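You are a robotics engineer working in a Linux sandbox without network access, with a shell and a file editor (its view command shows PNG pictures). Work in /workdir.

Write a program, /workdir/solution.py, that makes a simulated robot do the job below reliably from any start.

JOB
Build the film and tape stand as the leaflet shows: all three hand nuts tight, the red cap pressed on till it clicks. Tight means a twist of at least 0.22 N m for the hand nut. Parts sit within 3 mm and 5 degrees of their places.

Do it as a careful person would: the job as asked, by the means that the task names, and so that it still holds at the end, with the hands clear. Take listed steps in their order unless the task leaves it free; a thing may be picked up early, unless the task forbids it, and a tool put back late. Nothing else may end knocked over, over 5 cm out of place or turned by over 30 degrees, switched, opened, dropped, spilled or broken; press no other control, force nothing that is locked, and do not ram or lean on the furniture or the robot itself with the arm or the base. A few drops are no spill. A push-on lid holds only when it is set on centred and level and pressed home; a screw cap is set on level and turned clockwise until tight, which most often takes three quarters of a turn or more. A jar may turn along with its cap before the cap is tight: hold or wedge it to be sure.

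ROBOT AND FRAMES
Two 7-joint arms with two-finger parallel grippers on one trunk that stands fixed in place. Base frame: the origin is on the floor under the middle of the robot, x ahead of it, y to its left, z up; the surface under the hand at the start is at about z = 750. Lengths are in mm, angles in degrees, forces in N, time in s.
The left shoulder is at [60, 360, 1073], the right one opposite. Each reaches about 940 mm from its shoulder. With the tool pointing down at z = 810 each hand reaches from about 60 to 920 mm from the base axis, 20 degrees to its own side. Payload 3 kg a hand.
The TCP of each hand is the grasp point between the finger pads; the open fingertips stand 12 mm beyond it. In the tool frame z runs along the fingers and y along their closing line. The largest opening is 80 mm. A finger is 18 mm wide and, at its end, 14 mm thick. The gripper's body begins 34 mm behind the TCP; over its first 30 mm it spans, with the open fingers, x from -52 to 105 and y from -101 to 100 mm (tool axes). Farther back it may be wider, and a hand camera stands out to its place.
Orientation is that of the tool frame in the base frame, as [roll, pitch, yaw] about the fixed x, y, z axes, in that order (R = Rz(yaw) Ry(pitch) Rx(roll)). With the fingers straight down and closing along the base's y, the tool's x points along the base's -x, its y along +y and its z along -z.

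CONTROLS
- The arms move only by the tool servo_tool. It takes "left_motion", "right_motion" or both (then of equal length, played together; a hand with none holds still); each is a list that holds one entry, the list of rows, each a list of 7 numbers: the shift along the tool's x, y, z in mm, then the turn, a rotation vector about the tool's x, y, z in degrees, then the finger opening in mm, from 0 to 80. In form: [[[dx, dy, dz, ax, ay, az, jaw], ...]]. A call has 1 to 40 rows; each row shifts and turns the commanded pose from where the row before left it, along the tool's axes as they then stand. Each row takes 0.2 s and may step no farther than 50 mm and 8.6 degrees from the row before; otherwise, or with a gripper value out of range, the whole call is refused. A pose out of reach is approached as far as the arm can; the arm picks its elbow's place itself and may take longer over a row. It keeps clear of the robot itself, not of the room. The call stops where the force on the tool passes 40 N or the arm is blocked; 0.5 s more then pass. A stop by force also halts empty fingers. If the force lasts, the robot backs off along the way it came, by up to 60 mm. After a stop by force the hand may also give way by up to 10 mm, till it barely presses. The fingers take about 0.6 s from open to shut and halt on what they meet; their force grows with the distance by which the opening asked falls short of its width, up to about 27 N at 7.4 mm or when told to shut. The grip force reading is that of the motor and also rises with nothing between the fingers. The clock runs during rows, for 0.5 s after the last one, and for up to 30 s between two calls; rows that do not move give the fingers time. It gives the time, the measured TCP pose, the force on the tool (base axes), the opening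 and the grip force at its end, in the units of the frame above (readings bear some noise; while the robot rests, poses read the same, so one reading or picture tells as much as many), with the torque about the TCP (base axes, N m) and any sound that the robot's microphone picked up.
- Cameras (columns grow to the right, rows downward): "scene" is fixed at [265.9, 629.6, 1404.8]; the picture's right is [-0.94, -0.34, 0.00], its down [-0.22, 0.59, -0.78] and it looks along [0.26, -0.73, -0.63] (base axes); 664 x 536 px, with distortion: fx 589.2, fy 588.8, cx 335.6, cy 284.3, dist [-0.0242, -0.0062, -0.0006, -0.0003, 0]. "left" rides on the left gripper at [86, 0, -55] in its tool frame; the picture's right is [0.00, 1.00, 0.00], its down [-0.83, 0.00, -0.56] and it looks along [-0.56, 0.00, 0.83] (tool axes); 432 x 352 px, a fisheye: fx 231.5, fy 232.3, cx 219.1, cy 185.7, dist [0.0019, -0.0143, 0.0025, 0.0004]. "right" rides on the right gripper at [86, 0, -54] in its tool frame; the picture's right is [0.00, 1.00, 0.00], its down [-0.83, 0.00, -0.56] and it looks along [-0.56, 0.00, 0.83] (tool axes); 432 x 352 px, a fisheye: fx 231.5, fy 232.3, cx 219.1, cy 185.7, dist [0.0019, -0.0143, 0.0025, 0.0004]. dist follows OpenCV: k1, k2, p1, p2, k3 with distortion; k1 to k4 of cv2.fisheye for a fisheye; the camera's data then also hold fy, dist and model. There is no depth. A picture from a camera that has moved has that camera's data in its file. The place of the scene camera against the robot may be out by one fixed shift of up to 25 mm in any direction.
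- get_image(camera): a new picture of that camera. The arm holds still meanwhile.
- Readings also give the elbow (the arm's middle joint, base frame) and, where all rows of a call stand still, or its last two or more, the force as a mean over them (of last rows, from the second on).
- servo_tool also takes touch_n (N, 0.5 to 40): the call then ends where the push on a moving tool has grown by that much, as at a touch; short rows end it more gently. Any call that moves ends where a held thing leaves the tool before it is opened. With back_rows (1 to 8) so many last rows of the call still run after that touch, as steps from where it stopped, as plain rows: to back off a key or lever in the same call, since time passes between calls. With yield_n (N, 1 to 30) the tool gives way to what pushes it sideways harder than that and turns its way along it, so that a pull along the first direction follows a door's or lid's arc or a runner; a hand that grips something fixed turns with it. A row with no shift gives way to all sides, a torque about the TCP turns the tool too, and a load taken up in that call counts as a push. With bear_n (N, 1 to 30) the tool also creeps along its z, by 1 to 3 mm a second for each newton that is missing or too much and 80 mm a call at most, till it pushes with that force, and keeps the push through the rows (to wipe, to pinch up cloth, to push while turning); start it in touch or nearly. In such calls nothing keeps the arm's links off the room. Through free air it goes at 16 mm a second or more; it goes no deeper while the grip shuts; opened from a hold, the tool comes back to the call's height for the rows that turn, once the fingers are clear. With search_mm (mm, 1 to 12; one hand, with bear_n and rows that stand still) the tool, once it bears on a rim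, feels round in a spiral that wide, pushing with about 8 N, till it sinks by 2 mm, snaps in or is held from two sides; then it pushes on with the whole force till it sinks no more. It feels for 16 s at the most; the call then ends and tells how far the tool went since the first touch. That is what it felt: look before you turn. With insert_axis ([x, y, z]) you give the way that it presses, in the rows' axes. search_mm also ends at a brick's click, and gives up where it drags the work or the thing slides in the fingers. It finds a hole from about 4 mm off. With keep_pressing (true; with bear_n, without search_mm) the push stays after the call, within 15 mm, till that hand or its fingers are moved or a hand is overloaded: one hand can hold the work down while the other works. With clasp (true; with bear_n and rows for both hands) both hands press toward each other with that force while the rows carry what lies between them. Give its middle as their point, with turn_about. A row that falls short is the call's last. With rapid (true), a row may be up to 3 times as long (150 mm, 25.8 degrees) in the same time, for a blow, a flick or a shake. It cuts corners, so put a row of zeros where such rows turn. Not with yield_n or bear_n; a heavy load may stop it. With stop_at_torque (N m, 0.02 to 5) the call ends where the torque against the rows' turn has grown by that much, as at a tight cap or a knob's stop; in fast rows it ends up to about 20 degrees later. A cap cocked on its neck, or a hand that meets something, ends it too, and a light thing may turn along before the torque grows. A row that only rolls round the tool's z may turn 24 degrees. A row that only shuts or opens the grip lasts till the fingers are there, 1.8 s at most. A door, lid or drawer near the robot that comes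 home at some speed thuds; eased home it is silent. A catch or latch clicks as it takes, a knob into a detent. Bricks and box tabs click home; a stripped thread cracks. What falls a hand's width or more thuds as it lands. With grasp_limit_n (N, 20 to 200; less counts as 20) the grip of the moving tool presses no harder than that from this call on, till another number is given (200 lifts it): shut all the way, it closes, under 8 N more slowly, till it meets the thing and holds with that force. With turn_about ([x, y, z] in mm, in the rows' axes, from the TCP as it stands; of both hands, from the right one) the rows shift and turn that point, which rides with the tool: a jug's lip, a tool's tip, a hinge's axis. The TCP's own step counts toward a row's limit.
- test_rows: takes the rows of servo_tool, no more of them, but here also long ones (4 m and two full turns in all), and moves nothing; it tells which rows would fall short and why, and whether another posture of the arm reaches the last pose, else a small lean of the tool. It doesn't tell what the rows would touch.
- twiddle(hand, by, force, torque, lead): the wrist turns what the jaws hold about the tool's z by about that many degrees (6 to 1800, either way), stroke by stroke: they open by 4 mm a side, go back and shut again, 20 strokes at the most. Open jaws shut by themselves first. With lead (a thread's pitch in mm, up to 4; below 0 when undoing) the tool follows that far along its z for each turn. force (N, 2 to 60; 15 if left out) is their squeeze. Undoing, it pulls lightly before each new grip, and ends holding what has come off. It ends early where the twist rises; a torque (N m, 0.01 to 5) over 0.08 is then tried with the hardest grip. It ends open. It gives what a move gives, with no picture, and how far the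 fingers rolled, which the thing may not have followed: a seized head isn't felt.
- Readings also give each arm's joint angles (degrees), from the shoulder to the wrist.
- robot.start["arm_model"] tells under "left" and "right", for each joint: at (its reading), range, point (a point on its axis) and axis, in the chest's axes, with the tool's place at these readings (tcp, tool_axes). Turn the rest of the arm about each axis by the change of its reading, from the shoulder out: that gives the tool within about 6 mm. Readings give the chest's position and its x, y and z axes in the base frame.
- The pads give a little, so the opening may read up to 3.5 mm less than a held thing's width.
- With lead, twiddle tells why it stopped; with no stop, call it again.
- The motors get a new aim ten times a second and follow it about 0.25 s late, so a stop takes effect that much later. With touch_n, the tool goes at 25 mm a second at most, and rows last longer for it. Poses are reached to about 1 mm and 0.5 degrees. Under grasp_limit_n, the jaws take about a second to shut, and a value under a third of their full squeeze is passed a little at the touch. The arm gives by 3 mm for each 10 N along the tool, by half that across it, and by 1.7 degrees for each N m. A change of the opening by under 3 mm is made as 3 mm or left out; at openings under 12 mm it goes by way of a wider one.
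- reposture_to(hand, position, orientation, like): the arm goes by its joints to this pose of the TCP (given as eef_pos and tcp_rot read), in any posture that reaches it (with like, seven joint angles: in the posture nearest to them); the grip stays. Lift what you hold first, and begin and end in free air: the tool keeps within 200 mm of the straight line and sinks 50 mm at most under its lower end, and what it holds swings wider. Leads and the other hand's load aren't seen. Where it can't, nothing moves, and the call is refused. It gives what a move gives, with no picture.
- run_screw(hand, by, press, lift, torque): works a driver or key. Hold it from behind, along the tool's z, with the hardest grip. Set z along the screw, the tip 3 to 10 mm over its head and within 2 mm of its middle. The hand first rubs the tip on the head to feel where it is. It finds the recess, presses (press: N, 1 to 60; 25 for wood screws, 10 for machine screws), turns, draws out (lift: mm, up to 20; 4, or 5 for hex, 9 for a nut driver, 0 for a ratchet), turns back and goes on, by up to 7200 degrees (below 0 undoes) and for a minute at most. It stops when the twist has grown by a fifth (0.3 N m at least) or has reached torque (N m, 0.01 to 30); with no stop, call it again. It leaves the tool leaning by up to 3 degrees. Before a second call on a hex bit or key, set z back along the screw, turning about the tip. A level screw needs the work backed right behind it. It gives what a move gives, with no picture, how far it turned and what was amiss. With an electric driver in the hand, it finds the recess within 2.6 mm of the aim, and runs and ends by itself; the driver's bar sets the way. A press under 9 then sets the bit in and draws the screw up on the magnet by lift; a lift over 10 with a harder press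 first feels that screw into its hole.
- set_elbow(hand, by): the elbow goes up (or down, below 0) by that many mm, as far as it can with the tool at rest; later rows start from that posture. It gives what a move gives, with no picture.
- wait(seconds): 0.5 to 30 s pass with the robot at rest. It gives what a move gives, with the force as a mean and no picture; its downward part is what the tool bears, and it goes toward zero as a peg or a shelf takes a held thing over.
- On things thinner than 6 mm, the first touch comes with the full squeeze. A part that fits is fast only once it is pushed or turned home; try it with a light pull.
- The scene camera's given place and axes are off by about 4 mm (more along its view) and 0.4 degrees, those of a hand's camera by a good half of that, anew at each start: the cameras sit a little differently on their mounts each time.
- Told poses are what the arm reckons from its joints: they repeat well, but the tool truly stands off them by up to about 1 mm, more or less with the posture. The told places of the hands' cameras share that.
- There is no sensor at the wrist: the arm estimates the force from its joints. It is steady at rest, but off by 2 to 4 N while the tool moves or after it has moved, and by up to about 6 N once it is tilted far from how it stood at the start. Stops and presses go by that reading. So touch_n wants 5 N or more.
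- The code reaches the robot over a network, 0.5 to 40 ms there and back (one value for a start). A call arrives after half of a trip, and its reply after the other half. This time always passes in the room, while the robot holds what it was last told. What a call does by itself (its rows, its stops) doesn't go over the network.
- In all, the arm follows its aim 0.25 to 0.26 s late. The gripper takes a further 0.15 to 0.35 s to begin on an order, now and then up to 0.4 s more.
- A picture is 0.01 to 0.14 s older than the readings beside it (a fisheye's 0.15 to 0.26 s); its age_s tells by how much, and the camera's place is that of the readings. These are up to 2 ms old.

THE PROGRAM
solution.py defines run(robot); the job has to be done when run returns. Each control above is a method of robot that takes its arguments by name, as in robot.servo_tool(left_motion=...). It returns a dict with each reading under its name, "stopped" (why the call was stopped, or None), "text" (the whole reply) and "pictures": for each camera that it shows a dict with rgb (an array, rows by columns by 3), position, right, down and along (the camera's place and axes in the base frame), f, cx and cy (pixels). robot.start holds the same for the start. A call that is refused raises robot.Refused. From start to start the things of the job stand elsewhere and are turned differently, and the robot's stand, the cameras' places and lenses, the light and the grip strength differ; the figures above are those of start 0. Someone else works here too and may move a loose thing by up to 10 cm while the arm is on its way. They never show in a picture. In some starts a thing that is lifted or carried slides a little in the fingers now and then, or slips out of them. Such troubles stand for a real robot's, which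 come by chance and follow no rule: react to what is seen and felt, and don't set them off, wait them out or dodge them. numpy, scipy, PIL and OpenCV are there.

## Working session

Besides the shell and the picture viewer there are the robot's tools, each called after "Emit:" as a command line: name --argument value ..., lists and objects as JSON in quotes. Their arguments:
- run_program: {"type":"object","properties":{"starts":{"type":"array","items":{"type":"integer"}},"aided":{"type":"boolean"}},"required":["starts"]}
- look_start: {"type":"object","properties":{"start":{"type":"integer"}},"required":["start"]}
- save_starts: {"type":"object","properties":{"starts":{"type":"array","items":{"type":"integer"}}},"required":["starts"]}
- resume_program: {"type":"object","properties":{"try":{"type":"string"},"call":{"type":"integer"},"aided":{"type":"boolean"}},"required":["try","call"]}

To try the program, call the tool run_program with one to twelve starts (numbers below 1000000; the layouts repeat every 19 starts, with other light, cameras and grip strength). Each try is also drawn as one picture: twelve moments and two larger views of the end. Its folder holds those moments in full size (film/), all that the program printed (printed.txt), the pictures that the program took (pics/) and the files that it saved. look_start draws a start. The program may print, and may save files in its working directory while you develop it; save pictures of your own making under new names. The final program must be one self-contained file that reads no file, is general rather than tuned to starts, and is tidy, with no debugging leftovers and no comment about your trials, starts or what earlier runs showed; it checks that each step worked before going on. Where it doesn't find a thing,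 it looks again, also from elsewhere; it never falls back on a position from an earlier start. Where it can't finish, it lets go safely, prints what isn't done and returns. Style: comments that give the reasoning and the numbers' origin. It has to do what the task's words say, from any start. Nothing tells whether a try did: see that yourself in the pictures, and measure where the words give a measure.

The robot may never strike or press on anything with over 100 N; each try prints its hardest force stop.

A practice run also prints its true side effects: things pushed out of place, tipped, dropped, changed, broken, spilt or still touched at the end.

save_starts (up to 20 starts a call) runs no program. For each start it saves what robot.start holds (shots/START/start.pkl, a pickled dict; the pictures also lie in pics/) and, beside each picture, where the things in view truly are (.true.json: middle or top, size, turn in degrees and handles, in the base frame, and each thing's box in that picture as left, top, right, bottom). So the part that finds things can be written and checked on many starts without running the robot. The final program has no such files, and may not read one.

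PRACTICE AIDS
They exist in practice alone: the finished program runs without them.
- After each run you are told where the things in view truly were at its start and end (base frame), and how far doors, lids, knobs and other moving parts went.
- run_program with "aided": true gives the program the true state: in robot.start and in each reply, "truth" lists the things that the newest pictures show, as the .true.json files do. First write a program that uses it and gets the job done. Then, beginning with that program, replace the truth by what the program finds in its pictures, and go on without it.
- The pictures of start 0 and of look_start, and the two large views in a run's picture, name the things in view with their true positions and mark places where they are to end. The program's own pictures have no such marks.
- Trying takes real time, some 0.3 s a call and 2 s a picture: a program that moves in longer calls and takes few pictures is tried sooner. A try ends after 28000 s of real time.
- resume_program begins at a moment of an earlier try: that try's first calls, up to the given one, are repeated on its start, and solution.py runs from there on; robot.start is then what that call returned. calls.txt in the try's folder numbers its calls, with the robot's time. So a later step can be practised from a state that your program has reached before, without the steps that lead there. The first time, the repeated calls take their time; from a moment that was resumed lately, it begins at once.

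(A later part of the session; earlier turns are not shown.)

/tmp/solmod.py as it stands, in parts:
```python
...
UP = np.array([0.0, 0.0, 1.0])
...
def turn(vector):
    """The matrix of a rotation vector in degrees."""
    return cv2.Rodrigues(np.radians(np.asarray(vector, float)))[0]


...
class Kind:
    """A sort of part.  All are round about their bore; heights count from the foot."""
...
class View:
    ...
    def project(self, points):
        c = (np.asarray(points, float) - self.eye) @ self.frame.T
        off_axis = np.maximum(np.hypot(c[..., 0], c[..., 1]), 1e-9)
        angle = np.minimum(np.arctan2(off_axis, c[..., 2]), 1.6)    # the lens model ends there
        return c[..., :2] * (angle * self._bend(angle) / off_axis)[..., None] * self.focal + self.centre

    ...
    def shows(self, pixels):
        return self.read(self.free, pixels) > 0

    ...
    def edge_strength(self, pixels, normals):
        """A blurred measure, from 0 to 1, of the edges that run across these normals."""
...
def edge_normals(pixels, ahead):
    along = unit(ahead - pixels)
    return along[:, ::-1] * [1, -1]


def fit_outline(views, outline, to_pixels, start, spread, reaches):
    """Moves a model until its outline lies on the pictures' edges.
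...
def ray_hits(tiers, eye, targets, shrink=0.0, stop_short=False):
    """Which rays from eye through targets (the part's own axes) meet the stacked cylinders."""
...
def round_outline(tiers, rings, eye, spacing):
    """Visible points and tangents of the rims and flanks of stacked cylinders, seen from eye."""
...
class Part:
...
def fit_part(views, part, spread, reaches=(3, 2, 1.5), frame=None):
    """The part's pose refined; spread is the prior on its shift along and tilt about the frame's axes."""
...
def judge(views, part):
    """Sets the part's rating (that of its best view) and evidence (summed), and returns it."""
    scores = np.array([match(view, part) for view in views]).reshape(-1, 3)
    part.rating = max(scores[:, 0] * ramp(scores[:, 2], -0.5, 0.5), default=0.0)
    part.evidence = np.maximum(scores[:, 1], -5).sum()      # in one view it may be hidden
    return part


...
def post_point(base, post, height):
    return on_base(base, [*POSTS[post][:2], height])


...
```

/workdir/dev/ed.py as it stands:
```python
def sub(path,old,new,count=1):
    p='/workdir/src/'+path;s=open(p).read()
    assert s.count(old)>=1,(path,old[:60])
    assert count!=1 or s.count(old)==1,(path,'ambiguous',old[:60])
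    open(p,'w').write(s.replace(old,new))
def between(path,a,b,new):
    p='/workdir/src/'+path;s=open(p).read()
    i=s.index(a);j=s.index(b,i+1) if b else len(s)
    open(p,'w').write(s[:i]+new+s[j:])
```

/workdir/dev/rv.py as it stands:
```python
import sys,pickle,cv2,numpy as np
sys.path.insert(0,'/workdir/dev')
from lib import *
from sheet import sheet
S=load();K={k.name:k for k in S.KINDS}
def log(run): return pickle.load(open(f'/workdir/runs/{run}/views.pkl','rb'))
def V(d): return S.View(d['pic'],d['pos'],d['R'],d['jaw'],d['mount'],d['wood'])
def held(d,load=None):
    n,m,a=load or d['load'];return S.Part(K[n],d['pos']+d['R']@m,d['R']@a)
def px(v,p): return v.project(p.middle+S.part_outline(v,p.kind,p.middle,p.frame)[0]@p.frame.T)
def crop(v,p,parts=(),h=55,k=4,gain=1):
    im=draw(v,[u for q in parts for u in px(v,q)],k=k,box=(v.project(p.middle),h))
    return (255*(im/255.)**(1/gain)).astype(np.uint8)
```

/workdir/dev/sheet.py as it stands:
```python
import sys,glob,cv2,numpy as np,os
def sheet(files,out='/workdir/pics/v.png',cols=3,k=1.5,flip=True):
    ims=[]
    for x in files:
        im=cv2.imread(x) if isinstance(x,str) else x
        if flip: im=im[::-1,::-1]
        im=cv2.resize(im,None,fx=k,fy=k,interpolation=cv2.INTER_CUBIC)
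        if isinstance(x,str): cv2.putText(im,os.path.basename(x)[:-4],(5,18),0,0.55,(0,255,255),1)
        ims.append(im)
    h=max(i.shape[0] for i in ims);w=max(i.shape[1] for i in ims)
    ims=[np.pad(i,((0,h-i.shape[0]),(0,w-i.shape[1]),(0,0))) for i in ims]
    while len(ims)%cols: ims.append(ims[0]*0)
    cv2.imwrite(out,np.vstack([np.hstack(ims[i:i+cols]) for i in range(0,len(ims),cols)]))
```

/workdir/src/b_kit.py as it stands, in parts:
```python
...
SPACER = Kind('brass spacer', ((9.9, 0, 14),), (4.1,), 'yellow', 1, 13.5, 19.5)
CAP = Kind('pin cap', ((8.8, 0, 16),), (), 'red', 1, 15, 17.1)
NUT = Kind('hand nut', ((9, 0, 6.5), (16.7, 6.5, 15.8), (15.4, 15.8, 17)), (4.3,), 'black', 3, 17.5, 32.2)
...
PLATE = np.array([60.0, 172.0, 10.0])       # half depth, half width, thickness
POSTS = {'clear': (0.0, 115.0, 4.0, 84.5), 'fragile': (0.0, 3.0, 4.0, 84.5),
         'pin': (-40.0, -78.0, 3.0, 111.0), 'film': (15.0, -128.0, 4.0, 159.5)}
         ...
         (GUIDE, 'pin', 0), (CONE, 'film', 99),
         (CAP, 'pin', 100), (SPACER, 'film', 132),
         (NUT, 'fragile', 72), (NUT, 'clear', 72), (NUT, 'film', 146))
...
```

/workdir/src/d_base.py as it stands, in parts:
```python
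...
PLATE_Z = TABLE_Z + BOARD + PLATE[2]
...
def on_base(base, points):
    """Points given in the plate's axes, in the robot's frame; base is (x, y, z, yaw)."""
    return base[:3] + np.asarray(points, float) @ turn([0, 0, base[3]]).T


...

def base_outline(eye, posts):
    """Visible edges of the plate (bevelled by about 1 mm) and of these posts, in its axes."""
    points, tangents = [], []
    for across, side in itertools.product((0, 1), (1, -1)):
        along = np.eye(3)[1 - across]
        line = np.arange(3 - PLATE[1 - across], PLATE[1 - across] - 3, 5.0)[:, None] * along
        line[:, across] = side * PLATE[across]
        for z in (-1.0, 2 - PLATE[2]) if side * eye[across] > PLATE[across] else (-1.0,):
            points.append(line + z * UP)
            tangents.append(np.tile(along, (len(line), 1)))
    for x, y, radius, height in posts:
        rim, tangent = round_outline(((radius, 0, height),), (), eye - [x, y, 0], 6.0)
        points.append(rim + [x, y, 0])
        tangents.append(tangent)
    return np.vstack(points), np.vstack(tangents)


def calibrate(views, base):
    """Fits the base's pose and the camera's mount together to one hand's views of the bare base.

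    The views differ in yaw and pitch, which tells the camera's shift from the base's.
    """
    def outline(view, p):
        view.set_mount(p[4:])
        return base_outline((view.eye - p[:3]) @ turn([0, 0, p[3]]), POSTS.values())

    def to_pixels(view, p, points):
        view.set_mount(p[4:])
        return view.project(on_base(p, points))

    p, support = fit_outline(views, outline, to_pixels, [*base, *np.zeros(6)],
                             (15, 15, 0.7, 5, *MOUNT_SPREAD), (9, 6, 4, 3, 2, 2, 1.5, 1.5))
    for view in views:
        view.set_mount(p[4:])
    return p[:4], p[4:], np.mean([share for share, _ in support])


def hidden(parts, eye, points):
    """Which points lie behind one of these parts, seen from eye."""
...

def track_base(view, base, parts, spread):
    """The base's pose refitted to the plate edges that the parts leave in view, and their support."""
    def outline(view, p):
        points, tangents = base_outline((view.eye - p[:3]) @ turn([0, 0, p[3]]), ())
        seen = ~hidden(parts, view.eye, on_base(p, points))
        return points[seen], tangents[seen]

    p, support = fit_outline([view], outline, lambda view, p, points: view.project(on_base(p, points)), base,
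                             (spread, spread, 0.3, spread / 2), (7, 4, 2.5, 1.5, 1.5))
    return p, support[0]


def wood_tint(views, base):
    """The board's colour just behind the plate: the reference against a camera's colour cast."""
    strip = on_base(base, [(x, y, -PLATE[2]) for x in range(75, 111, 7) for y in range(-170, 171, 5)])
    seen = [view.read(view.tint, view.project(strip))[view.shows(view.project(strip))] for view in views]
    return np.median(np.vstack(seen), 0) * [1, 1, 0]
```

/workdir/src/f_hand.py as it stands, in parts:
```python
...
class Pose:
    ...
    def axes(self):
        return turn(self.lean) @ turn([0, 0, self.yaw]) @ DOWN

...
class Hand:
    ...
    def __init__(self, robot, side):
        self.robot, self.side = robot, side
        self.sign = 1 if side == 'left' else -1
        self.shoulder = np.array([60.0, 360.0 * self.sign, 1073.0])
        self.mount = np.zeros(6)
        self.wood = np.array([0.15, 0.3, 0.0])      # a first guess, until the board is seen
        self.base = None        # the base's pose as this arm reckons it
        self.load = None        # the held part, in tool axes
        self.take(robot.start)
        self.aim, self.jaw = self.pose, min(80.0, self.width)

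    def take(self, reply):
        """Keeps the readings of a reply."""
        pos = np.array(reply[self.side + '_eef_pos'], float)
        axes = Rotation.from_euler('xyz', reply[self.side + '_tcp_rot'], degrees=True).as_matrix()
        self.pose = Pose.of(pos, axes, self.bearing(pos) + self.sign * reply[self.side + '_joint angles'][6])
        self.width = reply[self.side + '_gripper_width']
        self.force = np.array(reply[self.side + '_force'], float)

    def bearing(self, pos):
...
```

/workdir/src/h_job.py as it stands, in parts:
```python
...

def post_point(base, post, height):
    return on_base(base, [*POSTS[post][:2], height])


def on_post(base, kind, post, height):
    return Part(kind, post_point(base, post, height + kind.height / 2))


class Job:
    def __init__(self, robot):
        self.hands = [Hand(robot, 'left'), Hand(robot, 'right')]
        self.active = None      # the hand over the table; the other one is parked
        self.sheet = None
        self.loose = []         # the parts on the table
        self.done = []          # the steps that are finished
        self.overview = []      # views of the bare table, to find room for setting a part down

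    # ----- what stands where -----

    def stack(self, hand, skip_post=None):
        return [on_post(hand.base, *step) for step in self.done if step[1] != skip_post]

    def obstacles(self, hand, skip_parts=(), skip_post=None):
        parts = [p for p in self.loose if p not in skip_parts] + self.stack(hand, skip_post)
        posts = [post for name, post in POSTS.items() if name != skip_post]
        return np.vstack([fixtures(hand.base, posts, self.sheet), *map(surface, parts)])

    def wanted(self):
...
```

View /workdir/pics/v.png

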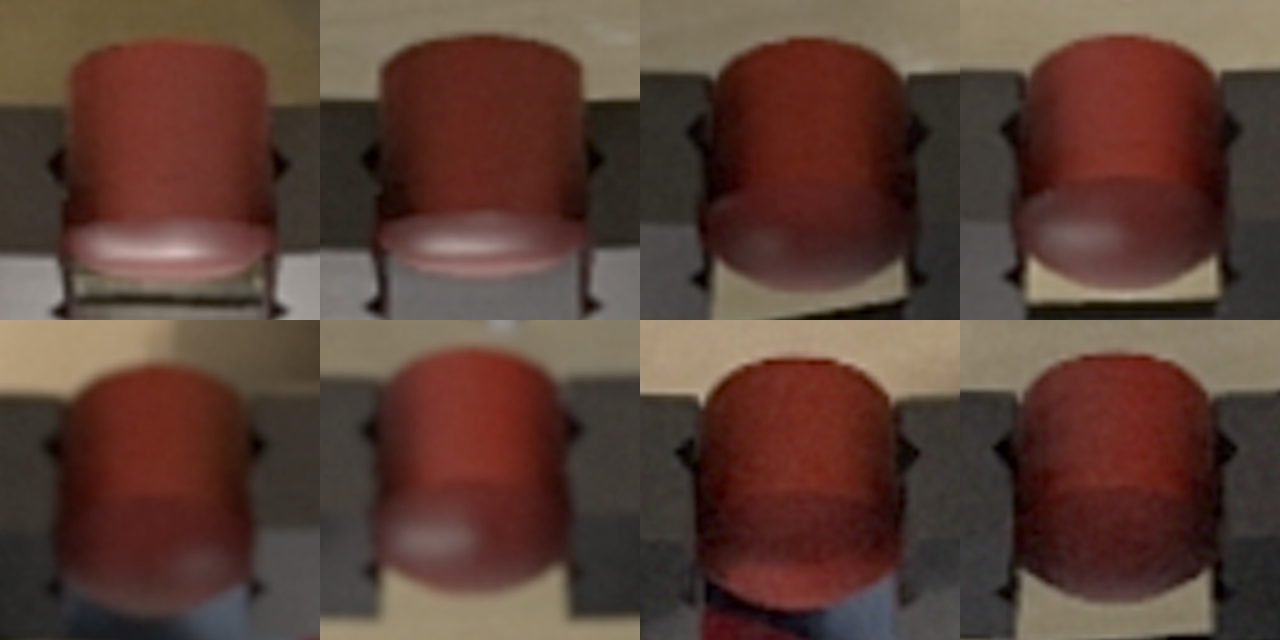

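```bash
cd /workdir && cat > /tmp/c.py <<'EOF'
from rv import *
from solmod import *
import itertools
items=[]
for run,ids,x in (('019_start25',(68,69),-1.0),('019_start28',(76,77),0),('018_start10',(45,46),-.5)):
    L=log(run)
    for i in ids: items.append((V(L[i]),L[i],x))
for r,h in itertools.product((8.3,8.6,8.8,9.0),(15,15.5,16,17)):
    k=Kind('c',((r,0,h),),(),'red',1,15,17);o=[];ev=0
    for v,d,x in items:
        p=Part(k,d['pos']+d['R']@[x,0,7.5],-d['R'][:,2]);fr=d['R']*[1,-1,-1]
        a=judge([v],fit_part([v],p,(.4,.7,3,.4,.4),(7,4,2.5,1.5,1.5),fr));b=judge([v],fit_part([v],p,(3,1.5,3,1,3),(7,4,2.5,1.5,1.5),fr))
        ev+=a.evidence;o.append(f"{a.evidence:.0f}/{b.evidence:.0f} x{((b.middle-d['pos'])@d['R'])[0]-x:+.1f}")
    print(r,h,round(ev),o)
EOF
dev/py /tmp/c.py
```

```text
8.3 15 96 ['16/14 x+2.5', '18/18 x+2.1', '12/11 x+0.3', '16/15 x+1.4', '14/20 x+2.3', '20/18 x+2.4']
8.3 15.5 92 ['15/15 x+1.3', '18/18 x+1.0', '10/11 x-0.7', '14/14 x+0.1', '18/20 x+1.4', '18/19 x+1.3']
8.3 16 86 ['14/14 x+0.2', '16/17 x-0.2', '8/12 x-1.2', '13/15 x-1.0', '19/21 x+0.5', '16/19 x+0.4']
8.3 17 67 ['11/12 x-1.9', '12/18 x-2.1', '5/10 x-2.5', '8/13 x-3.1', '18/20 x-0.9', '14/19 x-1.1']
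8.6 15 96 ['15/15 x+1.4', '19/18 x+1.1', '11/12 x-0.6', '14/13 x+0.1', '18/20 x+1.3', '19/18 x+1.1']
8.6 15.5 90 ['14/14 x+0.2', '17/18 x-0.2', '9/10 x-0.6', '13/14 x-1.2', '19/21 x+0.4', '17/18 x+0.0']
8.6 16 82 ['13/14 x-1.1', '16/17 x-1.5', '7/10 x-1.6', '12/14 x-2.4', '19/21 x-0.8', '15/18 x-0.9']
8.6 17 56 ['9/11 x-2.9', '12/15 x-1.0', '2/9 x-3.6', '4/14 x-4.3', '17/21 x-2.3', '11/18 x-2.5']
8.8 15 93 ['15/14 x+0.7', '18/18 x+0.4', '10/10 x+0.0', '13/14 x-0.6', '18/20 x+0.6', '19/18 x+0.3']
8.8 15.5 86 ['13/14 x-0.6', '16/18 x-1.0', '8/10 x-1.2', '12/14 x-2.0', '20/20 x-0.5', '16/18 x-0.8']
8.8 16 75 ['12/14 x-1.8', '14/17 x-2.3', '7/10 x-2.4', '9/14 x-3.2', '18/21 x-1.5', '15/17 x-1.9']
8.8 17 36 ['10/13 x-3.8', '13/15 x-1.8', '-3/9 x-4.5', '2/13 x-5.1', '8/20 x-3.3', '6/18 x-3.5']
9.0 15 89 ['13/14 x+0.1', '18/17 x-0.3', '9/10 x-0.8', '13/14 x-1.4', '19/20 x-0.0', '18/18 x-0.4']
9.0 15.5 79 ['12/13 x-1.3', '14/17 x-1.7', '7/10 x-2.0', '10/13 x-2.8', '19/20 x-1.2', '16/18 x-1.6']
9.0 16 65 ['9/14 x-2.6', '13/17 x-3.0', '6/10 x-3.2', '7/14 x-4.1', '18/20 x-2.4', '13/18 x-2.7']
9.0 17 28 ['10/12 x-4.6', '12/15 x-2.5', '-4/9 x-5.4', '1/14 x-5.8', '5/21 x-4.2', '4/17 x-4.3']
```

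```bash
cd /workdir && W=130 dev/lg 019_start28 13 15 | grep -v "^SURVEY" | head -48; W=130 dev/lg 019_start25 13 99 | grep -E "load|touch|search|twid"
```

```text
STEP 13 hand nut fragile t=527 c290 cpu=35 resume@289
  grip v83 left hand nut m=[693.5   5.9 765.7] ax=[ 0. -0.] r=1.28 tcp=[693.5   5.9 774.7] yaw=21 lean=[ 0. -0.] spare=72
    l t=542 c296 touch [693.2   6.2 775.1] y21 F[ 0.6 -1.   0.8] w54.0 g0.0  
    l t=544 c297 jaw [693.2   6.2 775.1] y21 F[ 0.8 -0.9  0.8] w32.7 g42.0  
  load v84 foot=[-0.2 -0.4 18.7] ax=[0.  0.1] r=0.83
  load v85 foot=[-0.1 -0.3 18.2] ax=[0. 0.] r=1.12
  base v85 [523.2 -91.1 765.9   0.1]
    l t=551 c303 touch [522.2 -88.4 864.3] y37 F[-0.1  0.2  1.5] w32.7 g42.2  T
    twiddle t=621 c304 [522.8 -86.9 860.2] 1200.0 7 [-0.24, -0.06, 0.09] None 
    twiddle t=689 c305 [522.8 -87.5 856.6] 900.0 6 [0.17, -0.13, 0.15] None 
    twiddle t=716 c306 [522.7 -87.5 856.2] 87.0 3 [0.2, -0.05, 0.17] the twist at the wrist rose to the torque asked for 
    l t=717 c307 jaw [522.7 -87.6 856.1] y-115 F[ 0.9 -1.1  0.5] w48.0 g0.0  
  base v86 [523.2 -91.1 765.9  -0.1]
RISE -0.2914678066764509
STEP 14 hand nut clear t=720 c310 cpu=40 resume@309
  grip v87 left hand nut m=[638.9  33.8 765.7] ax=[0. 0.] r=1.30 tcp=[638.9  33.8 774.7] yaw=-139 lean=[ 0. -0.] spare=132
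    l t=728 c314 touch [639.3  33.4 775.1] y-139 F[ 1.   0.3 -0.5] w54.0 g0.1  
    l t=730 c315 jaw [639.3  33.4 775.2] y-139 F[ 0.9  0.2 -0.6] w30.9 g41.8  
  load v88 foot=[-0.   0.3 18.8] ax=[-0.   0.3] r=0.85
  load v89 foot=[-0.1  0.4 18.4] ax=[-0.   0.3] r=1.16
  base v89 [523.8 -90.7 765.9   0. ]
    l t=736 c321 touch [523.7  25.2 868.8] y-135 F[0.6 0.2 0.2] w30.3 g41.9  T
    l t=750 c322 search [523.7  25.3 868.5] y-136 F[ 1.6 -1.1  0. ] w30.6 g42.0  TWO
  load v90 foot=[-0.1  0.3 23.9] ax=[-0.1  0.3] r=1.02
  base v90 [525.  -90.7 765.9  -0.4]
    l t=754 c327 touch [526.4  24.5 875. ] y-135 F[ 1.5 -0.2  0.2] w30.6 g41.6  T
    l t=760 c328 search [523.9  20.2 869.6] y-135 F[ 1.6 -0.4  0.9] w30.6 g41.9  TWO
    twiddle t=784 c329 [523.   22.2 867.8] 130.0 2 [0.21, 0.17, -0.1] the grip shut on nothing 
not tight
    l t=785 c330 jaw [523.   22.1 867.8] y-85 F[ 1.8 -0.7  0. ] w43.8 g0.1  
  base v91 [525.2 -90.8 765.9  -0.5]
RISE None
    l t=499 c273 touch [672.6  65.6 772.5] y-135 F[ 0.  -1.8  1.7] w54.2 g0.2  
  load v76 foot=[-0.1  0.1 16.7] ax=[0.1 0. ] r=1.12
  load v77 foot=[-0.2  0.2 16.8] ax=[0.1 0. ] r=1.16
    l t=507 c280 touch [523.8  62.6 862. ] y-131 F[ 0.9 -2.   2.5] w32.8 g30.9  T
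    twiddle t=573 c281 [523.7  62.4 860.7] 1030.0 7 [0.19, 0.03, 0.21] None 
    twiddle t=637 c282 [523.7  62.3 860.3] 900.0 6 [0.27, -0.01, 0.24] None 
    twiddle t=674 c283 [523.7  62.1 860.8] 234.0 4 [0.15, -0.02, 0.05] the twist at the wrist rose to the torque asked for 
    l t=688 c291 touch [690.6 136.  773. ] y20 F[ 0.8 -1.5  3. ] w54.0 g0.2  
  load v80 foot=[ 0.1  0.5 17.7] ax=[ 0.2 -0.1] r=0.88
  load v81 foot=[ 0.1  0.6 17.5] ax=[ 0.2 -0.1] r=1.10
    l t=697 c298 touch [523.7 174.7 862.5] y18 F[ 0.2 -2.8  1.4] w32.1 g29.9  T
    twiddle t=767 c299 [523.4 174.2 861.8] 1170.0 7 [0.16, -0.23, 0.03] None 
    twiddle t=832 c300 [523.2 174.1 860.7] 900.0 6 [0.14, 0.12, -0.09] None 
    twiddle t=858 c301 [523.1 174.2 860.9] 125.0 3 [0.14, -0.03, 0.0] the twist at the wrist rose to the torque asked for 
    r t=878 c311 touch [717.7 -22.9 774.2] y-3 F[0.2 0.8 1.3] w53.8 g0.1  
  load v84 foot=[-0.1  0.2 18.1] ax=[-0.1 -0.2] r=0.66
  load v85 foot=[-0.1  0.  18.2] ax=[-0.  -0.2] r=1.07
    r t=887 c318 touch [538.5 -67.8 943.4] y1 F[-0.9 -0.7  0.2] w30.9 g30.6  T
    r t=891 c319 search [537.9 -68.5 937.6] y1 F[1.3 0.8 0.5] w30.9 g31.5  TWO
    twiddle t=955 c320 [537.3 -67.9 934.3] 970.0 6 [0.04, 0.07, -0.04] None 
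    twiddle t=1019 c321 [537.4 -68.8 931.4] 900.0 6 [-0.11, -0.03, 0.03] None 
    twiddle t=1058 c322 [537.6 -68.5 930.7] 300.0 4 [0.0, 0.06, 0.0] the twist at the wrist rose to the torque asked for 
```

```bash
cd /workdir && cp -r src /tmp/src_bak3 && cat > /tmp/e.py <<'EOF'
from ed import *
import re
# ---- kit
sub('b_kit.py',"CAP = Kind('pin cap', ((8.8, 0, 16),), (), 'red', 1, 15, 17.1)","CAP = Kind('pin cap', ((8.8, 0, 15),), (), 'red', 1, 15, 17.1)")
sub('b_kit.py',"(CAP, 'pin', 100)","(CAP, 'pin', 101)")
# ---- base
between('d_base.py','def base_outline','def calibrate','''def post_point(base, post, height):
    return on_base(base, [*POSTS[post][:2], height])


def stand_outline(eye, base, steps):
    """Visible edges of the plate (bevelled by about 1 mm), the posts and these steps' parts, in its axes."""
    eye = (eye - base[:3]) @ turn([0, 0, base[3]])
    points, tangents = [], []
    for across, side in itertools.product((0, 1), (1, -1)):
        along = np.eye(3)[1 - across]
        line = np.arange(3 - PLATE[1 - across], PLATE[1 - across] - 3, 5.0)[:, None] * along
        line[:, across] = side * PLATE[across]
        for z in (-1.0, 2 - PLATE[2]) if side * eye[across] > PLATE[across] else (-1.0,):
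            points.append(line + z * UP)
            tangents.append(np.tile(along, (len(line), 1)))
    bodies = [(((radius, 0, height),), (), np.array([x, y, 0.0])) for x, y, radius, height in POSTS.values()]
    bodies += [(kind.tiers, kind.rings, np.array([*POSTS[post][:2], height])) for kind, post, height in steps]
    for tiers, rings, foot in bodies:
        rim, tangent = round_outline(tiers, rings, eye - foot, 5.0)
        points.append(rim + foot)
        tangents.append(tangent)
    points, tangents = np.vstack(points), np.vstack(tangents)
    seen = ~np.any([ray_hits(tiers, eye - foot, points - foot, 0.2, True) for tiers, _, foot in bodies], axis=0)
    return points[seen], tangents[seen]


''')
sub('d_base.py',"return base_outline((view.eye - p[:3]) @ turn([0, 0, p[3]]), POSTS.values())","return stand_outline(view.eye, p, ())")
between('d_base.py','def track_base','def wood_tint','''def track_base(view, base, steps, screens):
    """The pose, up to 15 mm off base, of the stand as built so far, or None; screens are parts that hide some of it."""
    def outline(view, p):
        points, tangents = stand_outline(view.eye, p, steps)
        seen = ~hidden(screens, view.eye, on_base(p, points))
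        return points[seen], tangents[seen]

    def to_pixels(view, p, points):
        return view.project(on_base(p, points))

    points, tangents = outline(view, base)
    normals = edge_normals(to_pixels(view, base, points), to_pixels(view, base, points + 0.2 * tangents))
    shifts = np.array([(x, y, 0) for x, y in itertools.product(np.arange(-15, 15.1, 1.5), repeat=2)])
    pixels = view.project(on_base(base, points) + shifts[:, None])
    merit = ((view.edge_strength(pixels, normals) - 0.2) * view.shows(pixels)).sum(1)
    start = [*(base[:2] + shifts[merit.argmax(), :2]), PLATE_Z, base[3]]
    base, ((share, count),) = fit_outline([view], outline, to_pixels, start, (2, 2, 0.7, 0.7), (4, 2.5, 1.5, 1.5))
    return base if share > 0.5 and count > 60 else None     # a true fit has edges along 0.65 to 0.9 of it


''')
# ---- hand
sub('f_hand.py',"        self.base = None        # the base's pose as this arm reckons it\n","")
sub('f_hand.py',"        self.load = None        # the held part, in tool axes\n","        self.load = None        # the held part, in tool axes\n        self.clicked = False    # whether a click has been heard since this was last reset\n")
sub('f_hand.py',"        self.force = np.array(reply[self.side + '_force'], float)\n","        self.clicked |= 'snap' in str(reply.get('heard'))\n")
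EOF
cat dev/ed.py; dev/py /tmp/e.py
```

```text
def sub(path,old,new,count=1):
    p='/workdir/src/'+path;s=open(p).read()
    assert s.count(old)>=1,(path,old[:60])
    assert count!=1 or s.count(old)==1,(path,'ambiguous',old[:60])
    open(p,'w').write(s.replace(old,new))
def between(path,a,b,new):
    p='/workdir/src/'+path;s=open(p).read()
    i=s.index(a);j=s.index(b,i+1) if b else len(s)
    open(p,'w').write(s[:i]+new+s[j:])
```

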